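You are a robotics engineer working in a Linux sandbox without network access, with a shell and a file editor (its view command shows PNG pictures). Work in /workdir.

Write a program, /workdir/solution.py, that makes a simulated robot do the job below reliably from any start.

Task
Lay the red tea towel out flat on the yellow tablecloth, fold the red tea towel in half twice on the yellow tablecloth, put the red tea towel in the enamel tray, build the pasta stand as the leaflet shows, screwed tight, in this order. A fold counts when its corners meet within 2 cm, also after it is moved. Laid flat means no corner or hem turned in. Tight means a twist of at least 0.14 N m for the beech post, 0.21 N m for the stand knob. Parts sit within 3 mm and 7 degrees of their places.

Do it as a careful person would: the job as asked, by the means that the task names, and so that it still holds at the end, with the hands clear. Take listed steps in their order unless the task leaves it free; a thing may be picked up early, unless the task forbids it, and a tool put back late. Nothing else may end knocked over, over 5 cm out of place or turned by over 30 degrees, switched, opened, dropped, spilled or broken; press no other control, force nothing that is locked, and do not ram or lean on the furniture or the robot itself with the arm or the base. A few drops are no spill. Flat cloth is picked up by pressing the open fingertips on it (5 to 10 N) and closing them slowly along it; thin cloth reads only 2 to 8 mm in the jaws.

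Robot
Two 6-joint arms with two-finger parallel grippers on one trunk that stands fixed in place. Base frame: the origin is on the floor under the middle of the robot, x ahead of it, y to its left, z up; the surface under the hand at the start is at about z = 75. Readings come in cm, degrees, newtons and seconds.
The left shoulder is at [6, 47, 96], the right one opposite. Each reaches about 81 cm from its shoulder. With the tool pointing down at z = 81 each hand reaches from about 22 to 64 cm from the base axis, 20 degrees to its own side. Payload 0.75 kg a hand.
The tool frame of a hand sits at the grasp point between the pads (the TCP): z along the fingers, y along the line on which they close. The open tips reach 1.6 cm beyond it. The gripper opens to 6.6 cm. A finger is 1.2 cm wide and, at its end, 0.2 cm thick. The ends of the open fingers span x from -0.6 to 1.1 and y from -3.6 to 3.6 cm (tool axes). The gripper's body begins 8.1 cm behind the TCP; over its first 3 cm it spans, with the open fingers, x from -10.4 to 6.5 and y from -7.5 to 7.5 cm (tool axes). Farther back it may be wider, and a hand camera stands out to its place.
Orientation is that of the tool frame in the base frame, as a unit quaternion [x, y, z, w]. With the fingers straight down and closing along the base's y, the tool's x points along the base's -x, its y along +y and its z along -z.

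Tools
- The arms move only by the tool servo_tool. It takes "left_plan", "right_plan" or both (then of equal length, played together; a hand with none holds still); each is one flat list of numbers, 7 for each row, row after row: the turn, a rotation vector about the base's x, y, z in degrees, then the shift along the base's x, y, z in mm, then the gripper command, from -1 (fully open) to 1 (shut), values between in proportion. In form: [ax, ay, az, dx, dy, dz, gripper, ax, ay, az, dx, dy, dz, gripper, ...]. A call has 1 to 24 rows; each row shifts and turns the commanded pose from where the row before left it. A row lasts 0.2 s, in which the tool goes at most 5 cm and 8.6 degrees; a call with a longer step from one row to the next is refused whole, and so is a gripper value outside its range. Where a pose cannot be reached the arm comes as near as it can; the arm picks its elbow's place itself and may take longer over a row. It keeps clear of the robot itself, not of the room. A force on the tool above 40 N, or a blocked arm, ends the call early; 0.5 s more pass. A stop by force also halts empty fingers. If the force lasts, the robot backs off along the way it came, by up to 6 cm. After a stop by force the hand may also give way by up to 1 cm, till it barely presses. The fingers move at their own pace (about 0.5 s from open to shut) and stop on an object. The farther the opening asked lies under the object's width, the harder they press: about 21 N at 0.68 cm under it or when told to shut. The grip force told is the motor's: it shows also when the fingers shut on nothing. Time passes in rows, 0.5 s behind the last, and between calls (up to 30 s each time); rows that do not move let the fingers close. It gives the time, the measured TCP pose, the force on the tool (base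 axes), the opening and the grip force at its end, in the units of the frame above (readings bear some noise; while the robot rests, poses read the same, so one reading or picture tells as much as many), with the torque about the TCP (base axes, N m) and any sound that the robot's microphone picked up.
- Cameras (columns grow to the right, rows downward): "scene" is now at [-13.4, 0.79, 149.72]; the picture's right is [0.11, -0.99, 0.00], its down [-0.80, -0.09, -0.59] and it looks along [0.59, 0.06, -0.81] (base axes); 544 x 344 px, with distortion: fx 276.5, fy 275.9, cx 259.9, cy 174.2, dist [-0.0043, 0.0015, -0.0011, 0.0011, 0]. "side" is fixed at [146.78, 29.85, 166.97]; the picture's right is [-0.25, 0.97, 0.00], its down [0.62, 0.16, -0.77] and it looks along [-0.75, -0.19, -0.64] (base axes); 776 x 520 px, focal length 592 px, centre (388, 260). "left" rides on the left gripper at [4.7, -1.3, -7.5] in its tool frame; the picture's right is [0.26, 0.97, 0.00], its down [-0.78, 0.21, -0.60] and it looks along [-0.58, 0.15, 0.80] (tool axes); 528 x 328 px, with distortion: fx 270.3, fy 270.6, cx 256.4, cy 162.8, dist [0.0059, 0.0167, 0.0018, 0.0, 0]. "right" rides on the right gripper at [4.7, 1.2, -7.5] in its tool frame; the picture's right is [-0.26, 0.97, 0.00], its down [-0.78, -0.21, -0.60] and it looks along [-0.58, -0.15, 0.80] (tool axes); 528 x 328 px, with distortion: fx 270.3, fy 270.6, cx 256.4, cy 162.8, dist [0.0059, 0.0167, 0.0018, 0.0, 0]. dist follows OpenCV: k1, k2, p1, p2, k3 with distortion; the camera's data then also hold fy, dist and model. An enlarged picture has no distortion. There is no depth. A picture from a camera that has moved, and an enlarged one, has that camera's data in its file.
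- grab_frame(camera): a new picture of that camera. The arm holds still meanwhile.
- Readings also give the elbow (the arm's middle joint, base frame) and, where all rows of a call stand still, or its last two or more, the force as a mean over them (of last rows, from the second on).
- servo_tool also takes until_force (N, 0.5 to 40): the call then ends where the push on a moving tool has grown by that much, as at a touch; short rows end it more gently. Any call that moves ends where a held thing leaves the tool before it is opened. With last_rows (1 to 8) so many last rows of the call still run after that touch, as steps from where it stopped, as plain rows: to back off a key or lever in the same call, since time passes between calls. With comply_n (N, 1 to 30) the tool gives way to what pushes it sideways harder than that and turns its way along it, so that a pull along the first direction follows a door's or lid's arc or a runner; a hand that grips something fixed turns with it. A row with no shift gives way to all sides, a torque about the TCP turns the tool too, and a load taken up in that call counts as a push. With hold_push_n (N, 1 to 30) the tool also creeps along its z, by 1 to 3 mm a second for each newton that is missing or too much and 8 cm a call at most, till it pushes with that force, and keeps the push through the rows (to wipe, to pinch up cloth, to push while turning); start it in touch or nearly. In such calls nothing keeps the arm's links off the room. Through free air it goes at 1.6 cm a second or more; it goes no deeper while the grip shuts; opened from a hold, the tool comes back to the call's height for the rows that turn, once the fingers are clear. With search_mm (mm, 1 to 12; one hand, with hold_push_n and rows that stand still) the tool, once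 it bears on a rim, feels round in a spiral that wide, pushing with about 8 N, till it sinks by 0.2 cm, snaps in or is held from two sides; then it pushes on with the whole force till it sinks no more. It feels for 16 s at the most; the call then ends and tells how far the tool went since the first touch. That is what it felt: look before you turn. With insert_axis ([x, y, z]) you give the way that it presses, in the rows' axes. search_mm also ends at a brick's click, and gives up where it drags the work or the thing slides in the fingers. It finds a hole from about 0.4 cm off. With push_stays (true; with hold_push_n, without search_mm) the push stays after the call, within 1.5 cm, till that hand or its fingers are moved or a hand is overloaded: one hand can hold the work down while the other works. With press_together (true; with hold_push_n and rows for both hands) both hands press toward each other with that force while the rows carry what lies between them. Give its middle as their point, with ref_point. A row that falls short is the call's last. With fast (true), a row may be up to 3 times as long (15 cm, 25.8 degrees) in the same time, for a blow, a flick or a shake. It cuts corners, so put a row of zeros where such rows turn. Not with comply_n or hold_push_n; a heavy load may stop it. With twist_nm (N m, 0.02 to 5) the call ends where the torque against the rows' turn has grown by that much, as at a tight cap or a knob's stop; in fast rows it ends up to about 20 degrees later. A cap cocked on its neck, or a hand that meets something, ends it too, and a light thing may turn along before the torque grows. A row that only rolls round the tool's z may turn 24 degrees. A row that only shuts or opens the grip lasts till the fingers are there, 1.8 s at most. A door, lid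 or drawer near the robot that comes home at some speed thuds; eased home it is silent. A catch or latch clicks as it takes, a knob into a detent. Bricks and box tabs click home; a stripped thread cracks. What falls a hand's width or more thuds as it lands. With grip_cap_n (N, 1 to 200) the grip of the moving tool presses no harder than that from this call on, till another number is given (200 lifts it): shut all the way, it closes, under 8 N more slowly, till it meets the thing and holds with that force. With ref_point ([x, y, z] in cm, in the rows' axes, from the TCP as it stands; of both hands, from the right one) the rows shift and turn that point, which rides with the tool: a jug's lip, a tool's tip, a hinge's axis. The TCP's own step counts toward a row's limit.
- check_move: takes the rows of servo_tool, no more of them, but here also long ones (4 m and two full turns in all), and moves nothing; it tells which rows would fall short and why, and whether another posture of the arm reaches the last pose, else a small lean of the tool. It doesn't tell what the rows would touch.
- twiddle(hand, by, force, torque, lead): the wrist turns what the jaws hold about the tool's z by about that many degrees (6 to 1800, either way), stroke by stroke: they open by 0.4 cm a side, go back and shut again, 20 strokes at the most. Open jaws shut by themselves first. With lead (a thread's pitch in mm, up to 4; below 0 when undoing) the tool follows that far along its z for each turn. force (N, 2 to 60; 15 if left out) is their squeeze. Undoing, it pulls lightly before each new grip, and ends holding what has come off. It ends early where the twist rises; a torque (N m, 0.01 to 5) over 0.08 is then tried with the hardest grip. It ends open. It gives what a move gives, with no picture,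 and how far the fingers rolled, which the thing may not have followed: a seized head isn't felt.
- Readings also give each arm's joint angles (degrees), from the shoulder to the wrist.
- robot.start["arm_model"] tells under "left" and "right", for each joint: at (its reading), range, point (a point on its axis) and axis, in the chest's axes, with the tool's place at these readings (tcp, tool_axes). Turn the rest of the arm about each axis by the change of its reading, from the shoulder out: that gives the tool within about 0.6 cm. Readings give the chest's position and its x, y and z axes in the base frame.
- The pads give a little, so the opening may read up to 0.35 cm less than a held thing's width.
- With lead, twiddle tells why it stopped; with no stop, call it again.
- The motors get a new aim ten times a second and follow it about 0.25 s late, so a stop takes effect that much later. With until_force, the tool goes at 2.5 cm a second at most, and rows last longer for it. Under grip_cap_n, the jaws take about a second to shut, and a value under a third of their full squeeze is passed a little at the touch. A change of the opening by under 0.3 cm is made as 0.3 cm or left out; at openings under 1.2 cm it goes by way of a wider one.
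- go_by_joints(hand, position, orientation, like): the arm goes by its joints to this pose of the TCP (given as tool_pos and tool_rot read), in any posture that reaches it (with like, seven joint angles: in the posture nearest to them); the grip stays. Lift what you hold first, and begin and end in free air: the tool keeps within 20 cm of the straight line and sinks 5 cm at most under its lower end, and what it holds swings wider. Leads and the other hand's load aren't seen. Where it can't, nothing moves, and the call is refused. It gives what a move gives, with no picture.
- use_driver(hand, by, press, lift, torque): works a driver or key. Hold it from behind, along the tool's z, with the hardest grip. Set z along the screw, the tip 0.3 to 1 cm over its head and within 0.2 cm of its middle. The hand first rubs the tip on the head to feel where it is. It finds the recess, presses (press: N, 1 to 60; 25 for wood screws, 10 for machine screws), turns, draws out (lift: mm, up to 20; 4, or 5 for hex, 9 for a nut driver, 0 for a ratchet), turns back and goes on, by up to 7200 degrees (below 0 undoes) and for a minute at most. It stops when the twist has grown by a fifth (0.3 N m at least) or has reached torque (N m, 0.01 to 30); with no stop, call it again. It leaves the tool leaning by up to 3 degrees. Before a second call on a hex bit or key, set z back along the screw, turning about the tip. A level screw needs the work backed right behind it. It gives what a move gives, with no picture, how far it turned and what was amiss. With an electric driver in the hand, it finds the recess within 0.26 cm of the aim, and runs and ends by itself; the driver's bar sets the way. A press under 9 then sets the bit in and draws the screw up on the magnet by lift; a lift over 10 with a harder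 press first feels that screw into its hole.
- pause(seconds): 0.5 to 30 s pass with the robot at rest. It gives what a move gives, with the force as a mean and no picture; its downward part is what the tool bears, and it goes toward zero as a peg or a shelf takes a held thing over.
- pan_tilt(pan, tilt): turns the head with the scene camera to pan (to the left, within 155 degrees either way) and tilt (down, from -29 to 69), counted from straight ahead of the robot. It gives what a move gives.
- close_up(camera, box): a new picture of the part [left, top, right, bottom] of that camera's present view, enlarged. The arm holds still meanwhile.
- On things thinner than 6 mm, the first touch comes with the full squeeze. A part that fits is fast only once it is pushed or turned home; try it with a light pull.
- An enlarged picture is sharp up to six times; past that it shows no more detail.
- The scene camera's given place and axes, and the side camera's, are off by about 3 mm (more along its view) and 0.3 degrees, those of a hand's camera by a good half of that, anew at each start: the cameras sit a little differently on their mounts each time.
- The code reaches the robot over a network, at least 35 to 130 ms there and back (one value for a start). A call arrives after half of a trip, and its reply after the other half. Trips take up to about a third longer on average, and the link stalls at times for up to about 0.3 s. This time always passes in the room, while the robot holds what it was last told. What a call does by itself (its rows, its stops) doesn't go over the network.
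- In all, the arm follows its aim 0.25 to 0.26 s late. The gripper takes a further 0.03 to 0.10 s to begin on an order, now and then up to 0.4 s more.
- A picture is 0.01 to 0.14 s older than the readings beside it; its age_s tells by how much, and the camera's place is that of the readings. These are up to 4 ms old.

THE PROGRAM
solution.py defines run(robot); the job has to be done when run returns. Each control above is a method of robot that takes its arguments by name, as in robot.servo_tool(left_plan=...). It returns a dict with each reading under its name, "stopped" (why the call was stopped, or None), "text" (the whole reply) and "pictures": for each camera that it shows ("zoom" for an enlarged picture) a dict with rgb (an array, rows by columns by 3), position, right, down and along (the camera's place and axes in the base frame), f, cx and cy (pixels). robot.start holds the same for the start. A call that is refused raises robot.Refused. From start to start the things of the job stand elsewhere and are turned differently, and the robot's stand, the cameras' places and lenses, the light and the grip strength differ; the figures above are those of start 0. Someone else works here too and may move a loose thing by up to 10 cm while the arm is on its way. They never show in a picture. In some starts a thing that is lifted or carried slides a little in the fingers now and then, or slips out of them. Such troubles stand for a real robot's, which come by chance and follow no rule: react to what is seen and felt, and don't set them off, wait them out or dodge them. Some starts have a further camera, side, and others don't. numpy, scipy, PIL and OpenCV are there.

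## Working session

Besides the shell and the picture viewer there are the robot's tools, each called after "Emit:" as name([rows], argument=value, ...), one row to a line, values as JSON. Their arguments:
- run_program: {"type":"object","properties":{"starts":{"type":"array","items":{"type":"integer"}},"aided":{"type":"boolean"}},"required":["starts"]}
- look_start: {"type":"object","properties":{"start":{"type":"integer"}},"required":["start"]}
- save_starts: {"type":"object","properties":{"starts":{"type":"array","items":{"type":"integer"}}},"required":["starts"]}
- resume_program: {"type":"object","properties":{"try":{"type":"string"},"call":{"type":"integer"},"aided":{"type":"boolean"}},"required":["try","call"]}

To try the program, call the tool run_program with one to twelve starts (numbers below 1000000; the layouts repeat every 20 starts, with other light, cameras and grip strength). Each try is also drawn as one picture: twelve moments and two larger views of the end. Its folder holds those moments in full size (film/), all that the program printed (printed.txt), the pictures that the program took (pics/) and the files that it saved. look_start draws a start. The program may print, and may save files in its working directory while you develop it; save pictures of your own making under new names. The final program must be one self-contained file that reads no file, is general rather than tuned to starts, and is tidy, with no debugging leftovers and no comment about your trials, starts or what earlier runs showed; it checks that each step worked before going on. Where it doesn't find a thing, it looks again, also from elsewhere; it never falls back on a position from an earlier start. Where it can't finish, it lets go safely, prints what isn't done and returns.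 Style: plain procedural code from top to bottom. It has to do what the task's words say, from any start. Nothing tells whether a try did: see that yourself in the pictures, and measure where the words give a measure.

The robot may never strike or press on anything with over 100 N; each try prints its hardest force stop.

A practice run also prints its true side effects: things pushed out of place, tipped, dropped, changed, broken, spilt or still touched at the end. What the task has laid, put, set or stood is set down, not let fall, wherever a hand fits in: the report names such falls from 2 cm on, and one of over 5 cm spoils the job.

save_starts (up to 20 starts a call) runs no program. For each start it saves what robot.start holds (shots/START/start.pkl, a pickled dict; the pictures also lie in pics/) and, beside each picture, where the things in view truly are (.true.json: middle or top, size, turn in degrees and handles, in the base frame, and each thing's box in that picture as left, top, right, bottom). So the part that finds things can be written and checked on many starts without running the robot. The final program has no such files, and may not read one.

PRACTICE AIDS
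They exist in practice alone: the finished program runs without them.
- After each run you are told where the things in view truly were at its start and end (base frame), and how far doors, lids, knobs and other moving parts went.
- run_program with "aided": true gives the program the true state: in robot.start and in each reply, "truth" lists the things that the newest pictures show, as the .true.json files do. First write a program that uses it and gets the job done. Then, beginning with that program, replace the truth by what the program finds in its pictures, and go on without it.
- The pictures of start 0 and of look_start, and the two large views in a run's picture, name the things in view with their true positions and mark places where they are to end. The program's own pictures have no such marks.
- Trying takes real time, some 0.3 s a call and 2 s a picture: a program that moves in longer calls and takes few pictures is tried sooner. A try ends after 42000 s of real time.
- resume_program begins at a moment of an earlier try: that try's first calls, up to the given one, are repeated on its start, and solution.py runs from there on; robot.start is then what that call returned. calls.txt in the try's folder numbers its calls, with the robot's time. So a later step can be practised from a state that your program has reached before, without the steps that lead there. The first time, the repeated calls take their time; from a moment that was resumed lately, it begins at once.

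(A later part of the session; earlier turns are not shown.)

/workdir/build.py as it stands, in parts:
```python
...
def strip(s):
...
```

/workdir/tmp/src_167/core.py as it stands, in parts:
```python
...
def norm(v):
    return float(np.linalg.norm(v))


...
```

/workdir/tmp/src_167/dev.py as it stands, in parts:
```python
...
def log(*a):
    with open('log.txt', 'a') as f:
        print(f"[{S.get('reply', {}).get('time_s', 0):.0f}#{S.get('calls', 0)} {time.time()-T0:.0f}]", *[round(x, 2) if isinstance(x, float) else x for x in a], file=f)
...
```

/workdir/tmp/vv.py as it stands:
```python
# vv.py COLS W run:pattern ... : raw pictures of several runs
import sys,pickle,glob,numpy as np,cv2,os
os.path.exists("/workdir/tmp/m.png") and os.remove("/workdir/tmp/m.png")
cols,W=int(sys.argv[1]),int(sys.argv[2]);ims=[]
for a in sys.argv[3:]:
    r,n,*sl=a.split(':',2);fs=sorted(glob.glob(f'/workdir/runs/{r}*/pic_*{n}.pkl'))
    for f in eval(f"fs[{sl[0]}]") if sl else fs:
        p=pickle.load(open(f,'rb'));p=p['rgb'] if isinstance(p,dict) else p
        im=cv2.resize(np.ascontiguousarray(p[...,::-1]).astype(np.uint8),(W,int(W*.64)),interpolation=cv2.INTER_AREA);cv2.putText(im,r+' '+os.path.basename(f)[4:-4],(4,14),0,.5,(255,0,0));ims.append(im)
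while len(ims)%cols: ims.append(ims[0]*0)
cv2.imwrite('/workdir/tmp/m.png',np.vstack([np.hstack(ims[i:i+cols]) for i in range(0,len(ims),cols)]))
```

Emit:
run_program(starts=[400,401,402,403,404,405,406,407,408,409,411,412], aided=true)

```text
start 400: the program ran to its end; ended at 645 s after 363 calls; force stops 0; side effects: none; picture: runs/168_start400/film.png
truly, at the start (base frame, cm): red tea towel middle [46.5, 27.3, 76.0], its own corners [[29.7, 34.5, 75.1], [28.4, 21.3, 75.1], [63.8, 21.8, 75.1], [61.5, 36.3, 75.1]], 51% lying open; yellow tablecloth top [58.6, 16.1, 75.0], turned -90.0 degrees; towel tray top [39.6, 48.6, 75.4], turned -75.0 degrees; marble foot middle [50.1, 3.1, 77.6], turned -90.0 degrees; walnut hub middle [34.6, 5.1, 77.0], turned -90.0 degrees; brass washer middle [49.1, -12.9, 76.9], turned -90.0 degrees; drying rod middle [36.1, -2.4, 77.1], turned -90.0 degrees; drying rod middle [36.1, -6.2, 77.1], turned -90.0 degrees; drying rod middle [36.1, -10.0, 77.1], turned -90.0 degrees; drying rod middle [36.1, -13.8, 77.1], turned -90.0 degrees; drying rod middle [36.1, -17.6, 77.1], turned -90.0 degrees; drying rod middle [36.1, -21.4, 77.1], turned -90.0 degrees; drying rod middle [36.1, -25.3, 77.1], turned -90.0 degrees; drying rod middle [36.1, -29.0, 77.1], turned -90.0 degrees; beech post middle [55.6, -17.8, 77.7], turned 0.0 degrees; stand knob middle [49.1, -20.9, 77.4], turned -90.0 degrees
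truly, at the end (base frame, cm): red tea towel middle [41.6, 51.4, 75.8], its own corners [[49.3, 59.6, 76.2], [49.1, 60.0, 75.6], [48.6, 59.8, 75.7], [47.8, 60.2, 75.9]], 27% lying open; yellow tablecloth top [58.6, 16.1, 75.0], turned -90.0 degrees; towel tray top [39.7, 48.6, 75.4], turned -74.0 degrees; marble foot middle [50.1, 3.1, 77.6], turned -90.0 degrees; walnut hub middle [34.6, 5.1, 77.0], turned -90.0 degrees; brass washer middle [49.1, -12.9, 76.9], turned -90.0 degrees; drying rod middle [36.1, -2.4, 77.1], turned -90.0 degrees; drying rod middle [36.1, -6.2, 77.1], turned -90.0 degrees; drying rod middle [36.1, -10.0, 77.1], turned -90.0 degrees; drying rod middle [36.1, -13.8, 77.1], turned -90.0 degrees; drying rod middle [36.1, -17.6, 77.1], turned -90.0 degrees; drying rod middle [36.1, -21.4, 77.1], turned -90.0 degrees; drying rod middle [36.1, -25.3, 77.1], turned -90.0 degrees; drying rod middle [36.1, -29.0, 77.1], turned -90.0 degrees; beech post middle [55.6, -17.8, 77.7], turned 0.0 degrees; stand knob middle [49.1, -20.9, 77.4], turned -90.0 degrees
CRASH time limit: done

start 401: the program ran to its end; ended at 615 s after 351 calls; force stops 0; side effects: none; picture: runs/168_start401/film.png
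truly, at the start (base frame, cm): red tea towel middle [44.4, 25.1, 75.9], its own corners [[26.8, 29.2, 75.1], [27.8, 15.8, 75.1], [62.3, 22.8, 75.1], [57.6, 36.5, 75.1]], 52% lying open; yellow tablecloth top [58.6, 16.1, 75.0], turned -90.0 degrees; towel tray top [38.9, 52.2, 75.4], turned -88.0 degrees; marble foot middle [50.1, 3.1, 77.6], turned -90.0 degrees; walnut hub middle [34.6, 5.1, 77.0], turned -90.0 degrees; brass washer middle [49.1, -12.9, 76.9], turned -90.0 degrees; drying rod middle [36.1, -2.4, 77.1], turned -90.0 degrees; drying rod middle [36.1, -6.2, 77.1], turned -90.0 degrees; drying rod middle [36.1, -10.0, 77.1], turned -90.0 degrees; drying rod middle [36.1, -13.8, 77.1], turned -90.0 degrees; drying rod middle [36.1, -17.6, 77.1], turned -90.0 degrees; drying rod middle [36.1, -21.4, 77.1], turned -90.0 degrees; drying rod middle [36.1, -25.2, 77.1], turned -90.0 degrees; drying rod middle [36.1, -29.0, 77.1], turned -90.0 degrees; beech post middle [55.6, -17.8, 77.7], turned 0.0 degrees; stand knob middle [49.1, -20.9, 77.4], turned -90.0 degrees
truly, at the end (base frame, cm): red tea towel middle [41.9, 53.9, 75.8], its own corners [[50.7, 59.9, 77.2], [50.6, 60.9, 75.7], [50.5, 60.8, 75.8], [50.1, 61.0, 76.1]], 26% lying open; yellow tablecloth top [58.6, 16.1, 75.0], turned -90.0 degrees; towel tray top [38.9, 51.8, 75.4], turned -87.0 degrees; marble foot middle [50.1, 3.1, 77.6], turned -90.0 degrees; walnut hub middle [34.6, 5.1, 77.0], turned -90.0 degrees; brass washer middle [49.1, -12.9, 76.9], turned -90.0 degrees; drying rod middle [36.1, -2.4, 77.1], turned -90.0 degrees; drying rod middle [36.1, -6.2, 77.1], turned -90.0 degrees; drying rod middle [36.1, -10.0, 77.1], turned -90.0 degrees; drying rod middle [36.1,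 -13.8, 77.1], turned -90.0 degrees; drying rod middle [36.1, -17.6, 77.1], turned -90.0 degrees; drying rod middle [36.1, -21.4, 77.1], turned -90.0 degrees; drying rod middle [36.1, -25.2, 77.1], turned -90.0 degrees; drying rod middle [36.1, -29.0, 77.1], turned -90.0 degrees; beech post middle [55.6, -17.8, 77.7], turned 0.0 degrees; stand knob middle [49.1, -20.9, 77.4], turned -90.0 degrees
CRASH time limit: done

start 402: the program ran to its end; ended at 666 s after 386 calls; force stops 0; side effects: none; picture: runs/168_start402/film.png
truly, at the start (base frame, cm): red tea towel middle [39.4, 23.3, 76.2], its own corners [[22.1, 29.7, 75.1], [22.0, 16.5, 75.1], [56.8, 18.7, 75.1], [54.0, 33.0, 75.1]], 48% lying open; yellow tablecloth top [58.6, 16.1, 75.0], turned -90.0 degrees; towel tray top [41.1, 51.1, 75.4], turned -90.0 degrees; marble foot middle [50.1, 3.1, 77.6], turned -90.0 degrees; walnut hub middle [34.6, 5.1, 77.0], turned -90.0 degrees; brass washer middle [49.1, -12.9, 76.9], turned -90.0 degrees; drying rod middle [36.1, -2.4, 77.1], turned -90.0 degrees; drying rod middle [36.1, -6.2, 77.1], turned -90.0 degrees; drying rod middle [36.1, -10.0, 77.1], turned -90.0 degrees; drying rod middle [36.1, -13.8, 77.1], turned -90.0 degrees; drying rod middle [36.1, -17.6, 77.1], turned -90.0 degrees; drying rod middle [36.1, -21.4, 77.1], turned -90.0 degrees; drying rod middle [36.1, -25.2, 77.1], turned -90.0 degrees; drying rod middle [36.1, -29.0, 77.1], turned -90.0 degrees; beech post middle [55.6, -17.8, 77.7], turned 0.0 degrees; stand knob middle [49.1, -20.9, 77.4], turned -90.0 degrees
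truly, at the end (base frame, cm): red tea towel middle [43.2, 52.5, 75.8], its own corners [[52.5, 58.9, 77.3], [51.1, 59.1, 75.5], [50.8, 59.2, 75.7], [51.1, 59.6, 75.8]], 27% lying open; yellow tablecloth top [58.6, 16.1, 75.0], turned -90.0 degrees; towel tray top [40.4, 50.7, 75.4], turned -90.0 degrees; marble foot middle [49.7, 3.0, 77.6], turned -89.0 degrees; walnut hub middle [31.2, 5.6, 77.0], turned -89.0 degrees; brass washer middle [48.9, -13.0, 76.9], turned -89.0 degrees; drying rod middle [35.8, -2.7, 77.1], turned -89.0 degrees; drying rod middle [35.8, -6.5, 77.1], turned -89.0 degrees; drying rod middle [35.8, -10.3, 77.1], turned -89.0 degrees; drying rod middle [35.9, -14.1, 77.1], turned -89.0 degrees; drying rod middle [35.9, -17.9, 77.1], turned -89.0 degrees; drying rod middle [36.0, -21.7, 77.1], turned -89.0 degrees; drying rod middle [36.0, -25.5, 77.1], turned -89.0 degrees; drying rod middle [36.1, -29.3, 77.1], turned -89.0 degrees; beech post middle [55.4, -17.8, 77.7], turned 1.0 degrees; stand knob middle [49.0, -21.0, 77.4], turned -89.0 degrees
CRASH time limit: done

start 403: the program ran to its end; ended at 625 s after 349 calls; force stops 0; side effects: none; picture: runs/168_start403/film.png
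truly, at the start (base frame, cm): red tea towel middle [46.3, 26.5, 75.9], its own corners [[29.9, 33.9, 75.1], [28.1, 20.8, 75.1], [63.4, 20.1, 75.1], [61.7, 34.9, 75.1]], 51% lying open; yellow tablecloth top [58.6, 16.1, 75.0], turned -90.0 degrees; towel tray top [41.3, 52.3, 75.4], turned -93.0 degrees; marble foot middle [50.1, 3.1, 77.6], turned -90.0 degrees; walnut hub middle [34.6, 5.1, 77.0], turned -90.0 degrees; brass washer middle [49.1, -12.9, 76.9], turned -90.0 degrees; drying rod middle [36.1, -2.4, 77.1], turned -90.0 degrees; drying rod middle [36.1, -6.2, 77.1], turned -90.0 degrees; drying rod middle [36.1, -10.0, 77.1], turned -90.0 degrees; drying rod middle [36.1, -13.8, 77.1], turned -90.0 degrees; drying rod middle [36.1, -17.6, 77.1], turned -90.0 degrees; drying rod middle [36.1, -21.4, 77.1], turned -90.0 degrees; drying rod middle [36.1, -25.2, 77.1], turned -90.0 degrees; drying rod middle [36.1, -29.0, 77.1], turned -90.0 degrees; beech post middle [55.6, -17.8, 77.7], turned 0.0 degrees; stand knob middle [49.1, -20.9, 77.4], turned -90.0 degrees
truly, at the end (base frame, cm): red tea towel middle [44.4, 53.8, 75.8], its own corners [[53.8, 58.9, 75.9], [53.9, 59.8, 75.5], [53.5, 59.7, 75.7], [53.6, 59.9, 75.9]], 28% lying open; yellow tablecloth top [58.6, 16.1, 75.0], turned -90.0 degrees; towel tray top [41.3, 51.8, 75.4], turned -94.0 degrees; marble foot middle [50.1, 3.1, 77.6], turned -90.0 degrees; walnut hub middle [34.6, 5.1, 77.0], turned -90.0 degrees; brass washer middle [49.1, -12.9, 76.9], turned -90.0 degrees; drying rod middle [36.1, -2.4, 77.1], turned -90.0 degrees; drying rod middle [36.1, -6.2, 77.1], turned -90.0 degrees; drying rod middle [36.1, -10.0, 77.1], turned -90.0 degrees; drying rod middle [36.1,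 -13.8, 77.1], turned -90.0 degrees; drying rod middle [36.1, -17.6, 77.1], turned -90.0 degrees; drying rod middle [36.1, -21.4, 77.1], turned -90.0 degrees; drying rod middle [36.1, -25.2, 77.1], turned -90.0 degrees; drying rod middle [36.1, -29.0, 77.1], turned -90.0 degrees; beech post middle [55.6, -17.8, 77.7], turned 0.0 degrees; stand knob middle [49.1, -20.9, 77.4], turned -90.0 degrees
CRASH time limit: done

start 404: the program ran to its end; ended at 740 s after 422 calls; force stops 0; side effects: none; picture: runs/168_start404/film.png
truly, at the start (base frame, cm): red tea towel middle [41.8, 24.1, 75.9], its own corners [[25.4, 31.3, 75.1], [23.8, 18.0, 75.1], [59.0, 18.5, 75.1], [56.8, 32.9, 75.1]], 52% lying open; yellow tablecloth top [58.6, 16.1, 75.0], turned -90.0 degrees; towel tray top [40.9, 46.1, 75.4], turned -87.0 degrees; marble foot middle [50.1, 3.1, 77.6], turned -90.0 degrees; walnut hub middle [34.6, 5.1, 77.0], turned -90.0 degrees; brass washer middle [49.1, -12.9, 76.9], turned -90.0 degrees; drying rod middle [36.1, -2.4, 77.1], turned -90.0 degrees; drying rod middle [36.1, -6.2, 77.1], turned -90.0 degrees; drying rod middle [36.1, -10.0, 77.1], turned -90.0 degrees; drying rod middle [36.1, -13.8, 77.1], turned -90.0 degrees; drying rod middle [36.1, -17.6, 77.1], turned -90.0 degrees; drying rod middle [36.1, -21.4, 77.1], turned -90.0 degrees; drying rod middle [36.1, -25.2, 77.1], turned -90.0 degrees; drying rod middle [36.1, -29.0, 77.1], turned -90.0 degrees; beech post middle [55.6, -17.8, 77.7], turned 0.0 degrees; stand knob middle [49.1, -20.9, 77.4], turned -90.0 degrees
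truly, at the end (base frame, cm): red tea towel middle [43.4, 48.4, 75.8], its own corners [[52.5, 55.0, 76.3], [51.8, 55.7, 76.2], [51.4, 55.7, 76.2], [51.1, 55.8, 76.3]], 27% lying open; yellow tablecloth top [58.6, 16.1, 75.0], turned -90.0 degrees; towel tray top [40.8, 45.9, 75.4], turned -87.0 degrees; marble foot middle [50.1, 3.1, 77.6], turned -90.0 degrees; walnut hub middle [34.6, 5.1, 77.0], turned -90.0 degrees; brass washer middle [49.1, -12.9, 76.9], turned -90.0 degrees; drying rod middle [36.1, -2.5, 77.1], turned -90.0 degrees; drying rod middle [36.1, -6.3, 77.1], turned -90.0 degrees; drying rod middle [36.1, -10.1, 77.1], turned -90.0 degrees; drying rod middle [36.1, -13.9, 77.1], turned -90.0 degrees; drying rod middle [36.1, -17.7, 77.1], turned -90.0 degrees; drying rod middle [36.1, -21.5, 77.1], turned -90.0 degrees; drying rod middle [36.1, -25.3, 77.1], turned -90.0 degrees; drying rod middle [36.1, -29.1, 77.1], turned -90.0 degrees; beech post middle [55.6, -17.8, 77.7], turned 0.0 degrees; stand knob middle [49.1, -20.9, 77.4], turned -90.0 degrees
Trying again: the towel does not lie flat.
CRASH time limit: done

start 405: the program ran to its end; ended at 660 s after 369 calls; force stops 0; side effects: none; picture: runs/168_start405/film.png
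truly, at the start (base frame, cm): red tea towel middle [47.1, 25.1, 76.2], its own corners [[30.8, 33.2, 75.1], [29.1, 20.2, 75.1], [63.6, 18.9, 75.1], [62.8, 33.1, 75.1]], 48% lying open; yellow tablecloth top [58.6, 16.1, 75.0], turned -90.0 degrees; towel tray top [40.5, 48.4, 75.4], turned -86.0 degrees; marble foot middle [50.1, 3.1, 77.6], turned -90.0 degrees; walnut hub middle [34.6, 5.1, 77.0], turned -90.0 degrees; brass washer middle [49.1, -12.9, 76.9], turned -90.0 degrees; drying rod middle [36.1, -2.4, 77.1], turned -90.0 degrees; drying rod middle [36.1, -6.2, 77.1], turned -90.0 degrees; drying rod middle [36.1, -10.0, 77.1], turned -90.0 degrees; drying rod middle [36.1, -13.8, 77.1], turned -90.0 degrees; drying rod middle [36.1, -17.6, 77.1], turned -90.0 degrees; drying rod middle [36.1, -21.4, 77.1], turned -90.0 degrees; drying rod middle [36.1, -25.2, 77.1], turned -90.0 degrees; drying rod middle [36.1, -29.0, 77.1], turned -90.0 degrees; beech post middle [55.6, -17.8, 77.7], turned 0.0 degrees; stand knob middle [49.1, -20.9, 77.4], turned -90.0 degrees
truly, at the end (base frame, cm): red tea towel middle [42.5, 50.7, 75.8], its own corners [[51.6, 56.8, 76.3], [51.6, 57.5, 75.5], [51.0, 57.6, 75.7], [50.8, 57.7, 76.0]], 26% lying open; yellow tablecloth top [58.6, 16.1, 75.0], turned -90.0 degrees; towel tray top [40.3, 48.6, 75.4], turned -86.0 degrees; marble foot middle [50.1, 3.1, 77.6], turned -90.0 degrees; walnut hub middle [34.6, 5.1, 77.0], turned -90.0 degrees; brass washer middle [49.1, -12.9, 76.9], turned -90.0 degrees; drying rod middle [36.1, -2.4, 77.1], turned -90.0 degrees; drying rod middle [36.1, -6.2, 77.1], turned -90.0 degrees; drying rod middle [36.1, -10.0, 77.1], turned -90.0 degrees; drying rod middle [36.1,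 -13.8, 77.1], turned -90.0 degrees; drying rod middle [36.1, -17.6, 77.1], turned -90.0 degrees; drying rod middle [36.1, -21.4, 77.1], turned -90.0 degrees; drying rod middle [36.1, -25.2, 77.1], turned -90.0 degrees; drying rod middle [36.1, -29.0, 77.1], turned -90.0 degrees; beech post middle [55.6, -17.8, 77.7], turned 0.0 degrees; stand knob middle [49.1, -20.9, 77.4], turned -90.0 degrees
CRASH time limit: done

start 406: the program ran to its end; ended at 729 s after 406 calls; force stops 0; side effects: none; picture: runs/168_start406/film.png
truly, at the start (base frame, cm): red tea towel middle [46.7, 21.2, 75.9], its own corners [[29.3, 26.4, 75.1], [29.5, 12.9, 75.1], [64.4, 17.7, 75.1], [60.4, 31.8, 75.1]], 51% lying open; yellow tablecloth top [58.6, 11.1, 75.0], turned -90.0 degrees; towel tray top [41.5, 43.1, 75.4], turned -89.0 degrees; marble foot middle [50.1, -1.9, 77.6], turned -90.0 degrees; walnut hub middle [34.6, 0.1, 77.0], turned -90.0 degrees; brass washer middle [49.1, -17.9, 76.9], turned -90.0 degrees; drying rod middle [36.1, -7.4, 77.1], turned -90.0 degrees; drying rod middle [36.1, -11.2, 77.1], turned -90.0 degrees; drying rod middle [36.1, -15.0, 77.1], turned -90.0 degrees; drying rod middle [36.1, -18.8, 77.1], turned -90.0 degrees; drying rod middle [36.1, -22.6, 77.1], turned -90.0 degrees; drying rod middle [36.1, -26.4, 77.1], turned -90.0 degrees; drying rod middle [36.1, -30.2, 77.1], turned -90.0 degrees; drying rod middle [36.1, -34.0, 77.1], turned -90.0 degrees; beech post middle [55.6, -22.8, 77.7], turned 0.0 degrees; stand knob middle [49.1, -25.9, 77.4], turned -90.0 degrees
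truly, at the end (base frame, cm): red tea towel middle [44.1, 45.5, 76.5], its own corners [[50.5, 38.1, 75.5], [53.3, 52.5, 76.0], [53.6, 51.4, 79.4], [52.7, 46.0, 77.8]], 29% lying open; yellow tablecloth top [58.6, 11.1, 75.0], turned -90.0 degrees; towel tray top [41.2, 43.1, 75.4], turned -90.0 degrees; marble foot middle [50.1, -1.9, 77.6], turned -90.0 degrees; walnut hub middle [34.6, 0.1, 77.0], turned -90.0 degrees; brass washer middle [49.1, -17.9, 76.9], turned -90.0 degrees; drying rod middle [36.1, -7.5, 77.1], turned -90.0 degrees; drying rod middle [36.1, -11.3, 77.1], turned -90.0 degrees; drying rod middle [36.1, -15.1, 77.1], turned -90.0 degrees; drying rod middle [36.1, -18.9, 77.1], turned -90.0 degrees; drying rod middle [36.1, -22.7, 77.1], turned -90.0 degrees; drying rod middle [36.1, -26.5, 77.1], turned -90.0 degrees; drying rod middle [36.1, -30.3, 77.1], turned -90.0 degrees; drying rod middle [36.1, -34.1, 77.1], turned -90.0 degrees; beech post middle [55.6, -22.8, 77.7], turned 0.0 degrees; stand knob middle [49.1, -25.9, 77.4], turned -90.0 degrees
Trying again: the towel does not lie flat.
CRASH time limit: done

start 407: the program ran to its end; ended at 650 s after 373 calls; force stops 0; side effects: none; picture: runs/168_start407/film.png
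truly, at the start (base frame, cm): red tea towel middle [41.6, 25.1, 76.1], its own corners [[24.3, 31.3, 75.1], [24.4, 18.0, 75.1], [59.0, 20.9, 75.1], [56.0, 35.0, 75.1]], 49% lying open; yellow tablecloth top [58.6, 16.1, 75.0], turned -90.0 degrees; towel tray top [40.8, 50.9, 75.4], turned -93.0 degrees; marble foot middle [50.1, 3.1, 77.6], turned -90.0 degrees; walnut hub middle [34.6, 5.1, 77.0], turned -90.0 degrees; brass washer middle [49.1, -12.9, 76.9], turned -90.0 degrees; drying rod middle [36.1, -2.4, 77.1], turned -90.0 degrees; drying rod middle [36.1, -6.2, 77.1], turned -90.0 degrees; drying rod middle [36.1, -10.0, 77.1], turned -90.0 degrees; drying rod middle [36.1, -13.8, 77.1], turned -90.0 degrees; drying rod middle [36.1, -17.6, 77.1], turned -90.0 degrees; drying rod middle [36.1, -21.4, 77.1], turned -90.0 degrees; drying rod middle [36.1, -25.2, 77.1], turned -90.0 degrees; drying rod middle [36.1, -29.0, 77.1], turned -90.0 degrees; beech post middle [55.6, -17.8, 77.7], turned 0.0 degrees; stand knob middle [49.1, -20.9, 77.4], turned -90.0 degrees
truly, at the end (base frame, cm): red tea towel middle [43.3, 52.9, 75.8], its own corners [[53.2, 57.6, 75.9], [52.9, 59.2, 75.9], [52.0, 59.1, 75.9], [52.5, 59.0, 76.0]], 27% lying open; yellow tablecloth top [58.6, 16.1, 75.0], turned -90.0 degrees; towel tray top [40.7, 50.8, 75.4], turned -93.0 degrees; marble foot middle [50.1, 3.1, 77.6], turned -90.0 degrees; walnut hub middle [35.6, 4.8, 77.0], turned -91.0 degrees; brass washer middle [49.1, -12.9, 76.9], turned -90.0 degrees; drying rod middle [36.1, -2.4, 77.1], turned -90.0 degrees; drying rod middle [36.1, -6.2, 77.1], turned -90.0 degrees; drying rod middle [36.1, -10.0, 77.1], turned -90.0 degrees; drying rod middle [36.1,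 -13.8, 77.1], turned -90.0 degrees; drying rod middle [36.1, -17.6, 77.1], turned -90.0 degrees; drying rod middle [36.1, -21.4, 77.1], turned -90.0 degrees; drying rod middle [36.1, -25.2, 77.1], turned -90.0 degrees; drying rod middle [36.1, -29.0, 77.1], turned -90.0 degrees; beech post middle [55.6, -17.8, 77.7], turned 0.0 degrees; stand knob middle [49.1, -20.9, 77.4], turned -90.0 degrees
CRASH time limit: done

start 408: the program ran to its end; ended at 394 s after 224 calls; force stops 0; side effects: none; picture: runs/168_start408/film.png
truly, at the start (base frame, cm): red tea towel middle [41.6, 25.3, 75.9], its own corners [[24.1, 30.5, 75.1], [24.5, 17.0, 75.1], [59.3, 22.1, 75.1], [55.5, 35.9, 75.1]], 52% lying open; yellow tablecloth top [58.6, 16.1, 75.0], turned -90.0 degrees; towel tray top [39.6, 52.8, 75.4], turned -81.0 degrees; marble foot middle [50.1, 3.1, 77.6], turned -90.0 degrees; walnut hub middle [34.6, 5.1, 77.0], turned -90.0 degrees; brass washer middle [49.1, -12.9, 76.9], turned -90.0 degrees; drying rod middle [36.1, -2.4, 77.1], turned -90.0 degrees; drying rod middle [36.1, -6.2, 77.1], turned -90.0 degrees; drying rod middle [36.1, -10.0, 77.1], turned -90.0 degrees; drying rod middle [36.1, -13.8, 77.1], turned -90.0 degrees; drying rod middle [36.1, -17.6, 77.1], turned -90.0 degrees; drying rod middle [36.1, -21.4, 77.1], turned -90.0 degrees; drying rod middle [36.1, -25.2, 77.1], turned -90.0 degrees; drying rod middle [36.1, -29.0, 77.1], turned -90.0 degrees; beech post middle [55.6, -17.8, 77.7], turned 0.0 degrees; stand knob middle [49.1, -20.9, 77.4], turned -90.0 degrees
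truly, at the end (base frame, cm): red tea towel middle [46.1, 28.1, 75.2], its own corners [[26.2, 41.1, 75.6], [28.6, 16.6, 76.8], [65.0, 14.8, 75.1], [63.6, 42.6, 75.2]], 100% lying open; yellow tablecloth top [58.6, 16.1, 75.0], turned -90.0 degrees; towel tray top [39.5, 52.5, 75.4], turned -81.0 degrees; marble foot middle [50.1, 3.1, 77.6], turned -90.0 degrees; walnut hub middle [34.6, 5.1, 77.0], turned -90.0 degrees; brass washer middle [49.1, -12.9, 76.9], turned -90.0 degrees; drying rod middle [36.1, -2.4, 77.1], turned -90.0 degrees; drying rod middle [36.1, -6.2, 77.1], turned -90.0 degrees; drying rod middle [36.1, -10.0, 77.1], turned -90.0 degrees; drying rod middle [36.1, -13.8, 77.1], turned -90.0 degrees; drying rod middle [36.1, -17.6, 77.1], turned -90.0 degrees; drying rod middle [36.1, -21.4, 77.1], turned -90.0 degrees; drying rod middle [36.1, -25.2, 77.1], turned -90.0 degrees; drying rod middle [36.1, -29.0, 77.1], turned -90.0 degrees; beech post middle [55.6, -17.8, 77.7], turned 0.0 degrees; stand knob middle [49.1, -20.9, 77.4], turned -90.0 degrees
Trying again: the towel does not lie flat.
Trying again: the towel does not lie flat.
Trying again: the towel does not lie flat.
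Trying again: the towel does not lie evenly.
Trying again: the towel does not lie evenly.
Gave up laying the towel flat, folding it twice and putting it in the tray, because the towel does not lie evenly.
Not done: laying the towel flat, folding it twice and putting it in the tray.

start 409: the program ran to its end; ended at 239 s after 138 calls; force stops 0; side effects: none; picture: runs/168_start409/film.png
truly, at the start (base frame, cm): red tea towel middle [40.1, 26.7, 76.1], its own corners [[22.6, 31.7, 75.1], [23.0, 18.9, 75.1], [57.8, 23.0, 75.1], [54.2, 37.1, 75.1]], 49% lying open; yellow tablecloth top [58.6, 16.1, 75.0], turned -90.0 degrees; towel tray top [38.7, 49.9, 75.4], turned -98.0 degrees; marble foot middle [50.1, 3.1, 77.6], turned -90.0 degrees; walnut hub middle [34.6, 5.1, 77.0], turned -90.0 degrees; brass washer middle [49.1, -12.9, 76.9], turned -90.0 degrees; drying rod middle [36.1, -2.4, 77.1], turned -90.0 degrees; drying rod middle [36.1, -6.2, 77.1], turned -90.0 degrees; drying rod middle [36.1, -10.0, 77.1], turned -90.0 degrees; drying rod middle [36.1, -13.8, 77.1], turned -90.0 degrees; drying rod middle [36.1, -17.6, 77.1], turned -90.0 degrees; drying rod middle [36.1, -21.4, 77.1], turned -90.0 degrees; drying rod middle [36.1, -25.2, 77.1], turned -90.0 degrees; drying rod middle [36.1, -29.0, 77.1], turned -90.0 degrees; beech post middle [55.6, -17.8, 77.7], turned 0.0 degrees; stand knob middle [49.1, -20.9, 77.4], turned -90.0 degrees
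truly, at the end (base frame, cm): red tea towel middle [43.0, 27.8, 75.2], its own corners [[23.2, 41.5, 75.1], [24.5, 14.8, 75.2], [62.3, 14.9, 75.1], [59.5, 42.6, 75.1]], 97% lying open; yellow tablecloth top [58.6, 16.1, 75.0], turned -90.0 degrees; towel tray top [38.5, 49.8, 75.5], turned -98.0 degrees; marble foot middle [50.1, 3.1, 77.6], turned -90.0 degrees; walnut hub middle [34.6, 5.1, 77.0], turned -90.0 degrees; brass washer middle [49.1, -12.9, 76.9], turned -90.0 degrees; drying rod middle [36.1, -2.4, 77.1], turned -90.0 degrees; drying rod middle [36.1, -6.2, 77.1], turned -90.0 degrees; drying rod middle [36.1, -10.0, 77.1], turned -90.0 degrees; drying rod middle [36.1, -13.8, 77.1], turned -90.0 degrees; drying rod middle [36.1, -17.6, 77.1], turned -90.0 degrees; drying rod middle [36.1, -21.4, 77.1], turned -90.0 degrees; drying rod middle [36.1, -25.2, 77.1], turned -90.0 degrees; drying rod middle [36.1, -29.0, 77.1], turned -90.0 degrees; beech post middle [55.6, -17.8, 77.7], turned 0.0 degrees; stand knob middle [49.1, -20.9, 77.4], turned -90.0 degrees
Trying again: the towel does not lie evenly.
Trying again: the towel does not lie evenly.
Gave up laying the towel flat, folding it twice and putting it in the tray, because the towel does not lie evenly.
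Not done: laying the towel flat, folding it twice and putting it in the tray.

start 411: the program ran to its end; ended at 760 s after 412 calls; force stops 0; side effects: none; picture: runs/168_start411/film.png
truly, at the start (base frame, cm): red tea towel middle [43.0, 24.6, 76.1], its own corners [[25.3, 29.0, 75.1], [26.4, 16.0, 75.1], [60.8, 22.0, 75.1], [56.5, 35.7, 75.1]], 48% lying open; yellow tablecloth top [58.6, 16.1, 75.0], turned -90.0 degrees; towel tray top [41.4, 50.8, 75.4], turned -88.0 degrees; marble foot middle [50.1, 3.1, 77.6], turned -90.0 degrees; walnut hub middle [32.1, 5.6, 77.0], turned 169.0 degrees; brass washer middle [49.1, -12.9, 76.9], turned -90.0 degrees; drying rod middle [36.1, -2.4, 77.1], turned -90.0 degrees; drying rod middle [36.1, -6.2, 77.1], turned -90.0 degrees; drying rod middle [36.1, -10.0, 77.1], turned -90.0 degrees; drying rod middle [36.1, -13.8, 77.1], turned -90.0 degrees; drying rod middle [36.1, -17.6, 77.1], turned -90.0 degrees; drying rod middle [36.1, -21.4, 77.1], turned -90.0 degrees; drying rod middle [36.1, -25.2, 77.1], turned -90.0 degrees; drying rod middle [36.1, -29.0, 77.1], turned -90.0 degrees; beech post middle [55.6, -17.8, 77.7], turned 0.0 degrees; stand knob middle [49.1, -20.9, 77.4], turned -90.0 degrees
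truly, at the end (base frame, cm): red tea towel middle [44.0, 53.2, 75.8], its own corners [[53.1, 59.5, 76.4], [53.0, 60.6, 75.5], [52.2, 60.2, 75.7], [51.9, 60.5, 76.3]], 27% lying open; yellow tablecloth top [58.6, 16.1, 75.0], turned -90.0 degrees; towel tray top [41.4, 50.7, 75.4], turned -87.0 degrees; marble foot middle [50.1, 3.1, 77.6], turned -90.0 degrees; walnut hub middle [32.1, 5.6, 77.0], turned 169.0 degrees; brass washer middle [49.1, -12.9, 76.9], turned -90.0 degrees; drying rod middle [36.1, -2.4, 77.1], turned -90.0 degrees; drying rod middle [36.1, -6.2, 77.1], turned -90.0 degrees; drying rod middle [36.1, -10.0, 77.1], turned -90.0 degrees; drying rod middle [36.1, -13.8, 77.1], turned -90.0 degrees; drying rod middle [36.1, -17.6, 77.1], turned -90.0 degrees; drying rod middle [36.1, -21.4, 77.1], turned -90.0 degrees; drying rod middle [36.1, -25.2, 77.1], turned -90.0 degrees; drying rod middle [36.1, -29.0, 77.1], turned -90.0 degrees; beech post middle [55.6, -17.7, 77.7], turned 0.0 degrees; stand knob middle [49.1, -20.9, 77.4], turned -90.0 degrees
Trying again: the towel does not lie flat.
CRASH time limit: done

start 412: the program ran to its end; ended at 734 s after 427 calls; force stops 0; side effects: none; picture: runs/168_start412/film.png
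truly, at the start (base frame, cm): red tea towel middle [41.4, 25.3, 75.9], its own corners [[23.9, 29.8, 75.1], [24.5, 16.4, 75.1], [59.3, 22.5, 75.1], [54.8, 36.4, 75.1]], 51% lying open; yellow tablecloth top [58.6, 16.1, 75.0], turned -90.0 degrees; towel tray top [39.7, 45.4, 75.4], turned -90.0 degrees; marble foot middle [50.1, 3.1, 77.6], turned -90.0 degrees; walnut hub middle [34.6, 5.1, 77.0], turned -90.0 degrees; brass washer middle [49.1, -12.9, 76.9], turned -90.0 degrees; drying rod middle [36.1, -2.4, 77.1], turned -90.0 degrees; drying rod middle [36.1, -6.2, 77.1], turned -90.0 degrees; drying rod middle [36.1, -10.0, 77.1], turned -90.0 degrees; drying rod middle [36.1, -13.8, 77.1], turned -90.0 degrees; drying rod middle [36.1, -17.6, 77.1], turned -90.0 degrees; drying rod middle [36.1, -21.4, 77.1], turned -90.0 degrees; drying rod middle [36.1, -25.2, 77.1], turned -90.0 degrees; drying rod middle [36.1, -29.0, 77.1], turned -90.0 degrees; beech post middle [55.6, -17.8, 77.7], turned 0.0 degrees; stand knob middle [49.1, -20.9, 77.4], turned -90.0 degrees
truly, at the end (base frame, cm): red tea towel middle [42.3, 47.7, 75.8], its own corners [[51.7, 52.7, 78.1], [50.8, 54.1, 75.5], [50.9, 54.2, 75.7], [51.3, 54.2, 75.8]], 27% lying open; yellow tablecloth top [58.6, 16.1, 75.0], turned -90.0 degrees; towel tray top [39.3, 45.3, 75.4], turned -90.0 degrees; marble foot middle [50.1, 3.1, 77.6], turned -90.0 degrees; walnut hub middle [34.6, 5.1, 77.0], turned -90.0 degrees; brass washer middle [49.1, -12.9, 76.9], turned -90.0 degrees; drying rod middle [36.1, -2.4, 77.1], turned -90.0 degrees; drying rod middle [36.1, -6.2, 77.1], turned -90.0 degrees; drying rod middle [36.1, -10.0, 77.1], turned -90.0 degrees; drying rod middle [36.1,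 -13.8, 77.1], turned -90.0 degrees; drying rod middle [36.1, -17.6, 77.1], turned -90.0 degrees; drying rod middle [36.1, -21.4, 77.1], turned -90.0 degrees; drying rod middle [36.1, -25.2, 77.1], turned -90.0 degrees; drying rod middle [36.1, -29.0, 77.1], turned -90.0 degrees; beech post middle [55.6, -17.8, 77.7], turned 0.0 degrees; stand knob middle [49.1, -20.9, 77.4], turned -90.0 degrees
Trying again: the tray did not come along.
Trying again: the towel does not lie flat.
CRASH time limit: done
```

```bash
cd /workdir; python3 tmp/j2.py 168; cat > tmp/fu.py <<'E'
import sys,glob,re,numpy as np
def nums(s): return np.array([float(x) for x in re.findall(r'-?\d+\.?\d*(?:e[-+]\d+)?',s)])
for run in sys.argv[1:]:
  for d in sorted(glob.glob(f'/workdir/runs/{run}_start*')):
    out=[]
    for l in open(d+'/log.txt'):
        t=l.split('] ',1)[-1].strip()
        if t.startswith('tray [') : yaw=nums(t)[-1]; mid=nums(t)[:3]
        elif re.match('(in|settled|funnel) ',t) and '|' in t:
            c=nums(t)[:12].reshape(4,3); a=np.radians(yaw); R=np.array([[np.cos(a),-np.sin(a),0],[np.sin(a),np.cos(a),0],[0,0,1]])
            e=(c-c[0])@R; o=(c[0]-mid)@R
            if not t.startswith('in'): out.append(t[:3]+' W%.1f '%max(np.linalg.norm(p-q) for p in c for q in c)+'[%.1f %.1f %.1f] '%(o[1],o[0],o[2])+' '.join('(%.1f %.1f %.1f)'%(-p[1],-p[0],p[2]) for p in e[1:]))
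    for o in out: print(d[-3:],int(d[-3:])%3,o)
E
python3 tmp/fu.py 168; for k in 408 409; do grep -E "flat\?|sides" -B1 runs/168_start$k/log.txt | cut -c1-200 | awk '!s[substr($0,index($0,"]"),40)]++'; done
```

```text
400  8.7  0.4 s 0.7 o 0.4 in -0.7  0.6 z  0.3  1.3 | s 0.1 o 0.0 in -0.8  0.0 z  0.3  1.4
401  9.1  0.6 s 1.0 o 0.2 in -0.1  1.3 z  0.9  1.9 | s 0.5 o 0.0 in -0.2  0.7 z  0.8  1.8
402  8.0  0.4 s 1.1 o 0.5 in -0.4  1.2 z  0.3  1.8 | s 0.4 o 0.0 in -0.3  0.5 z  0.2  1.7
403  8.9  0.4 s 0.9 o 0.2 in -0.2  1.0 z  0.5  0.5 | s 0.7 o 0.1 in -0.3  0.7 z  0.4  0.8
404  8.7  0.4 s 1.2 o 0.4 in -0.6  0.7 z  0.2  0.2 | s 0.7 o 0.0 in -0.6  0.3 z  0.1  0.7
405  9.0  0.3 s 0.4 o 0.1 in -0.4  0.3 z  0.4  0.9 | s 0.4 o 0.1 in -0.4  0.3 z  0.5  1.0
406  9.2  0.9 s 2.6 o 0.9 in -0.7  1.4 z  0.0  1.0 | s 2.2 o 0.8 in -0.7  1.2 z  0.0  0.6 | s 2.3 o 0.8 in -0.8  1.2 z -0.1  0.7
407  8.6  0.4 s 1.8 o 0.2 in  0.2  2.4 z  0.3  0.6 | s 1.0 o-0.2 in  0.1  1.5 z  0.3  0.6 | s 0.8 o-0.2 in  0.1  1.0 z  0.3  0.6
411  9.2  0.3 s 0.8 o 0.2 in -0.3  0.9 z  0.9  1.1 | s 0.5 o 0.0 in -0.3  0.3 z  0.7  1.0
412  8.9  0.3 s 0.7 o 0.3 in  0.0  1.8 z  0.3  1.7 | s 0.6 o 0.1 in  0.0  1.7 z  0.3  1.7
400 1 set W1.6 [8.5 8.9 0.5] (0.1 0.7 0.2) (-0.4 1.3 0.3) (0.4 -0.1 0.7)
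400 1 fun W1.6 [8.1 12.0 0.5] (0.1 0.5 0.2) (-0.6 1.1 0.4) (0.5 -0.1 0.7)
400 1 fun W1.6 [8.4 12.6 0.5] (0.1 0.6 0.2) (-0.6 1.1 0.4) (0.5 -0.1 0.6)
401 2 set W1.7 [8.6 7.5 0.5] (0.1 0.5 0.2) (-0.3 1.2 0.6) (0.8 0.2 1.5)
401 2 fun W1.7 [7.9 11.8 0.6] (0.2 0.2 0.1) (-0.1 0.7 0.5) (0.9 -0.0 1.4)
401 2 fun W2.2 [8.4 11.8 0.6] (0.1 -0.0 0.1) (-0.1 0.3 0.5) (1.0 -0.0 2.0)
402 0 set W1.7 [7.6 8.0 0.5] (0.0 0.3 0.2) (-0.8 0.5 0.3) (0.2 -0.7 0.9)
402 0 fun W1.9 [8.6 10.7 0.5] (0.0 0.2 0.3) (-0.2 0.0 0.5) (0.0 -1.5 1.2)
402 0 fun W2.6 [8.8 11.1 0.5] (0.0 0.3 0.6) (-0.0 -0.2 1.6) (0.1 -1.7 2.0)
403 1 set W1.4 [8.7 7.0 0.6] (0.2 0.5 0.2) (0.0 0.4 0.7) (1.0 -0.7 0.5)
403 1 fun W1.3 [8.6 11.6 0.5] (0.3 0.5 0.2) (0.0 0.5 0.4) (1.0 -0.5 0.5)
403 1 fun W1.0 [8.5 12.5 0.5] (0.2 0.4 0.2) (0.0 0.2 0.4) (0.9 0.2 0.5)
404 2 set W1.7 [7.6 8.5 1.1] (0.0 0.7 0.0) (-0.2 0.9 0.0) (0.8 -0.5 0.2)
404 2 fun W1.8 [8.6 11.2 1.3] (-0.3 0.5 -0.2) (-0.4 0.8 -0.1) (0.6 -0.7 0.1)
404 2 fun W1.7 [8.8 11.9 1.3] (-0.1 0.2 0.1) (-0.1 0.7 0.4) (0.5 -0.8 -0.1)
405 0 set W1.2 [8.9 8.8 0.5] (0.0 0.5 0.2) (-0.2 0.7 0.5) (0.7 -0.0 0.7)
405 0 fun W1.4 [7.9 10.8 0.5] (-0.1 0.5 0.2) (-0.3 0.8 0.5) (0.8 -0.0 0.8)
405 0 fun W1.4 [8.5 11.8 0.5] (-0.1 0.5 0.2) (-0.3 0.7 0.5) (0.7 -0.2 0.8)
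406 1 set W15.3 [6.1 8.0 0.5] (1.4 -0.4 0.6) (-0.3 2.3 1.4) (14.6 4.3 0.1)
406 1 fun W17.9 [8.4 11.9 1.9] (-0.1 -1.2 2.8) (-1.2 2.0 4.1) (15.8 3.1 -1.4)
406 1 fun W16.0 [8.3 12.6 1.7] (1.6 -0.4 2.8) (5.3 0.5 1.3) (15.7 2.8 -1.2)
407 2 set W1.9 [7.7 8.3 1.6] (0.2 1.0 -0.1) (0.3 0.6 0.1) (1.3 -0.5 -0.5)
407 2 fun W1.5 [7.8 11.7 2.3] (0.2 1.0 0.1) (0.2 0.5 0.2) (0.4 -0.3 -0.6)
407 2 fun W1.3 [7.7 12.3 2.3] (0.1 1.0 0.1) (0.2 0.5 0.4) (0.2 -0.2 -0.3)
411 0 set W1.4 [8.1 8.3 0.5] (0.3 0.8 0.2) (-0.0 1.0 0.7) (1.0 0.0 0.8)
411 0 fun W1.7 [8.5 11.0 0.5] (0.4 0.8 0.2) (-0.0 1.2 0.6) (1.1 -0.1 1.0)
411 0 fun W1.7 [8.9 12.0 0.5] (0.2 0.8 0.2) (-0.0 1.2 1.2) (0.9 -0.1 1.1)
412 1 set W2.2 [9.3 7.2 0.5] (0.2 0.3 0.2) (-0.0 -0.0 0.3) (1.4 -1.1 1.2)
412 1 fun W2.6 [8.6 11.0 0.5] (-0.0 -0.3 0.2) (-0.1 -0.7 0.3) (1.2 -0.7 2.2)
412 1 fun W3.2 [8.8 11.5 0.5] (-0.0 -0.2 0.2) (-0.0 -0.3 0.3) (1.3 -0.7 2.8)
[115#62 163] seen 24.9 17.2 75.1 | 59.7 22.4 75.1 | 55.9 36.1 75.1 | 24.5 30.8 75.1 | open 0.52 top 78.7 seen (23.8 16.9) (60.4 21.4) (55.0 35.2) (23.2 33.5)
[115#62 163] flat? [ 1.15 13.2   6.18 11.34] [0.5  0.04 0.32 0.49] 0.48
--
[190#106 379] seen 25.1 15.6 75.1 | 62.5 11.2 75.6 | 62.1 38.5 75.2 | 26.8 35.5 75.1 | open 0.89 top 77.7 seen (24.5 15.2) (61.0 11.1) (60.0 38.5) (26.8 37.7)
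[190#106 379] flat? [1.27 0.54 4.73 5.35] [0.22 0.09 0.55 0.32] 0.81
[190#107 380] flat? [1.25 0.47 4.74 5.46] [0.18 0.17 0.55 0.37] 0.81
[244#137 541] seen 25.9 13.8 75.3 | 63.7 14.9 75.1 | 61.7 42.1 75.2 | 25.8 33.9 75.1 | open 0.95 top 77.1 seen (25.2 13.6) (62.1 14.5) (58.9 41.8) (25.2 37.1)
[244#137 541] flat? [1.05 0.56 3.98 4.46] [0.21 0.4  0.21 0.33] 0.88
[244#138 541] flat? [1.05 0.59 4.05 4.44] [0.21 0.4  0.19 0.36] 0.88
[312#175 688] seen 27.8 15.7 76.4 | 64.4 14.6 75.1 | 62.8 42.2 75.2 | 27.1 35.9 75.1 | open 0.96 top 77.3 seen (26.2 14.8) (62.8 14.2) (60.5 42.1) (26.7 37.8)
[312#175 688] flat? [ 1.43 -0.01  3.91  4.94] [1.02 0.42 0.33 0.19] 0.89
[312#176 689] flat? [1.43 0.02 3.9  4.95] [1.02 0.42 0.29 0.2 ] 0.89
[368#207 812] seen 29.0 16.9 76.8 | 65.4 15.1 75.1 | 64.0 42.9 75.2 | 26.6 42.0 75.1 | open 1.0 top 76.8 seen (28.7 15.3) (63.8 14.6) (61.8 42.6) (25.6 41.4)
[368#207 812] flat? [ 2.91 -0.05  1.8   1.71] [0.19 0.4  0.2  0.17] 0.92
[368#208 812] sides [35.1  28.1  36.2  26.29]
[368#209 813] sides [35.1  28.05 36.23 26.29]
[368#210 813] sides [35.06 27.97 36.21 26.28]
[113#60 161] seen 23.4 19.1 75.1 | 58.2 23.2 75.1 | 54.6 37.4 75.1 | 23.0 31.9 75.1 | open 0.49 top 79.3 seen (23.2 18.7) (59.9 21.6) (54.9 37.4) (23.3 32.5)
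[113#60 161] flat? [ 1.19 11.38  6.02 14.19] [0.47 0.52 0.78 0.91] 0.46
--
[213#121 418] seen 24.9 15.1 75.2 | 62.7 15.2 75.1 | 61.0 43.0 75.1 | 23.3 41.5 75.1 | open 1.0 top 76.3 seen (25.1 14.6) (62.3 14.7) (60.2 42.7) (25.2 41.1)
[213#121 418] flat? [ 0.83 -0.09  2.96  1.49] [0.22 0.41 0.1  0.09] 0.94
[213#122 419] sides [37.18 28.21 35.04 26.56]
[213#123 419] sides [37.17 28.17 35.04 26.56]
[213#124 420] sides [37.18 28.16 35.05 26.51]
```

```bash
cd /workdir && python3 tmp/w2.py 168 | grep -A2 ^406; grep -E "checkpoint even2" -A40 runs/168_start406/log.txt | grep -E "checkpoint|overhang|before|round|lamped|CLAMPED|HANGS|hangs|CARRIED|IN |SIDE" | cut -c1-170; python3 tmp/vv.py 4 470 168_start400:in_s 168_start401:in_s 168_start402:in_s 168_start403:in_s 168_start404:in_s 168_start405:in_s 168_start407:in_s 168_start411:in_s 168_start412:in_s 168_start412:fun_s:1: 168_start402:fun_s:1: 168_start406:in_s
```

```text
406 grips 0.5/0.2 0.4/0.3 | F1 12.7/13.1>-1.2/1.1 12.1/14.0>0.3/0.6 12.1/14.7>0.4/0.7 12.1/15.4>0.3/0.7 12.1/16.1>-0.6/0.2
    f1 seen short/over, true short/side: -0.2/0.0 -1.2/0.4 | 0.2/-0.5 1.6/-0.1  F2 7.7/7.7>0.9/0.8 7.3/7.6>-0.1/1.1 7.3/8.2>-0.8/1.1 6.7/8.8>-0.5/1.2 6.7/9.2>-0.5/0.9
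    f2 2.6/0.9 in 0.9/-0.7/1.4 sd -0.9/1.9/1.6 | 2.3/0.8 in 0.9/-0.8/1.2 sd -0.7/1.6/2.0 clamp 0.48 END W15.3 (1.4 -0.4 0.6) (-0.3 2.3 1.4) (14.6 4.3 0.1)
[602#337 1357] checkpoint even2
[612#343 1365] SIDE 71.4 71.5
[615#345 1368] overhang 71.5 tip [29.69 22.06 75.  ] yaw 93 [-2.49 52.05  0.  ]
[640#356 1418] overhang 71.5 tip [29.17 73.63 75.  ] yaw 67 [0.11 1.53 0.  ]
[645#357 1421]     before left [23.9 73.2 74.5] t-53.77 o6.58 F[-0.7 -5.7  4.3] right [ 25.2 -12.3  91.4] t-0.18 o0.0 F[0.4 1.3 3. ]
[645#358 1422] before 30.1 74.2 74.3 | 31.3 74.3 75.4 | 28.7 73.2 74.6 | 30.2 72.0 75.7 | open 0.28 top 79.5 
[649#360 1424]     round left [29.9 72.2 74.8] t-53.66 o6.58 F[ 1.9  5.2 -5.5] right [ 25.2 -12.3  91.4] t-0.18 o0.0 F[-0.4  0.7  2. ]
[649#361 1424] round 30.1 74.2 74.3 | 31.3 74.3 75.4 | 28.7 73.2 74.6 | 30.2 72.0 75.7 | open 0.28 top 79.5 
[655#363 1435]     clamped left [30.1 72.2 75.2] t-53.78 o0.48 F[ 0.3  1.1 -0. ] right [ 25.2 -12.3  91.4] t-0.17 o0.0 F[0.2 0.9 2.4]
[655#364 1436]    ERR CLAMPED W2.9 01:1.1(-1.1,-0.1,0.2) 03:2.1(0.3,2.1,-0.1) 02:1.8(1.6,0.6,-0.4)
[666#366 1462]     hangs left [ 30.   65.8 100. ] t-25.90 o0.34 F[2.7 4.8 0.2] right [ 25.2 -12.3  91.4] t-0.18 o0.0 F[0.2 0.4 2.6]
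[666#366 1462]    ERR HANGS W3.3 01:1.2(-1.2,0.0,0.1) 12:3.3(3.2,0.7,0.6) 02:2.2(2.0,0.7,0.7)
[666#366 1462] hangs 30.4 67.2 101.8 | 31.6 67.2 101.7 | 28.4 66.5 101.1 | 37.3 69.7 76.1 | open 0.13 top 101.8 
[674#369 1489]    ERR CARRIED W3.4 01:1.3(-1.2,-0.5,0.1) 12:3.4(2.8,1.8,0.5) 02:2.1(1.6,1.3,0.6)
[678#370 1502]    ERR CARRIED W3.4 01:1.2(-1.1,-0.5,0.1) 12:3.4(2.8,1.8,0.5) 02:2.2(1.7,1.3,0.6)
[682#371 1516]    ERR CARRIED W3.2 01:1.3(-1.2,-0.4,0.1) 12:3.2(2.8,1.5,0.3) 02:2.0(1.6,1.1,0.4)
[685#375 1524]    ERR IN W3.3 01:1.6(-1.4,-0.5,-0.6) 12:3.3(1.8,2.7,-0.8) 02:2.6(0.4,2.2,-1.4)
```

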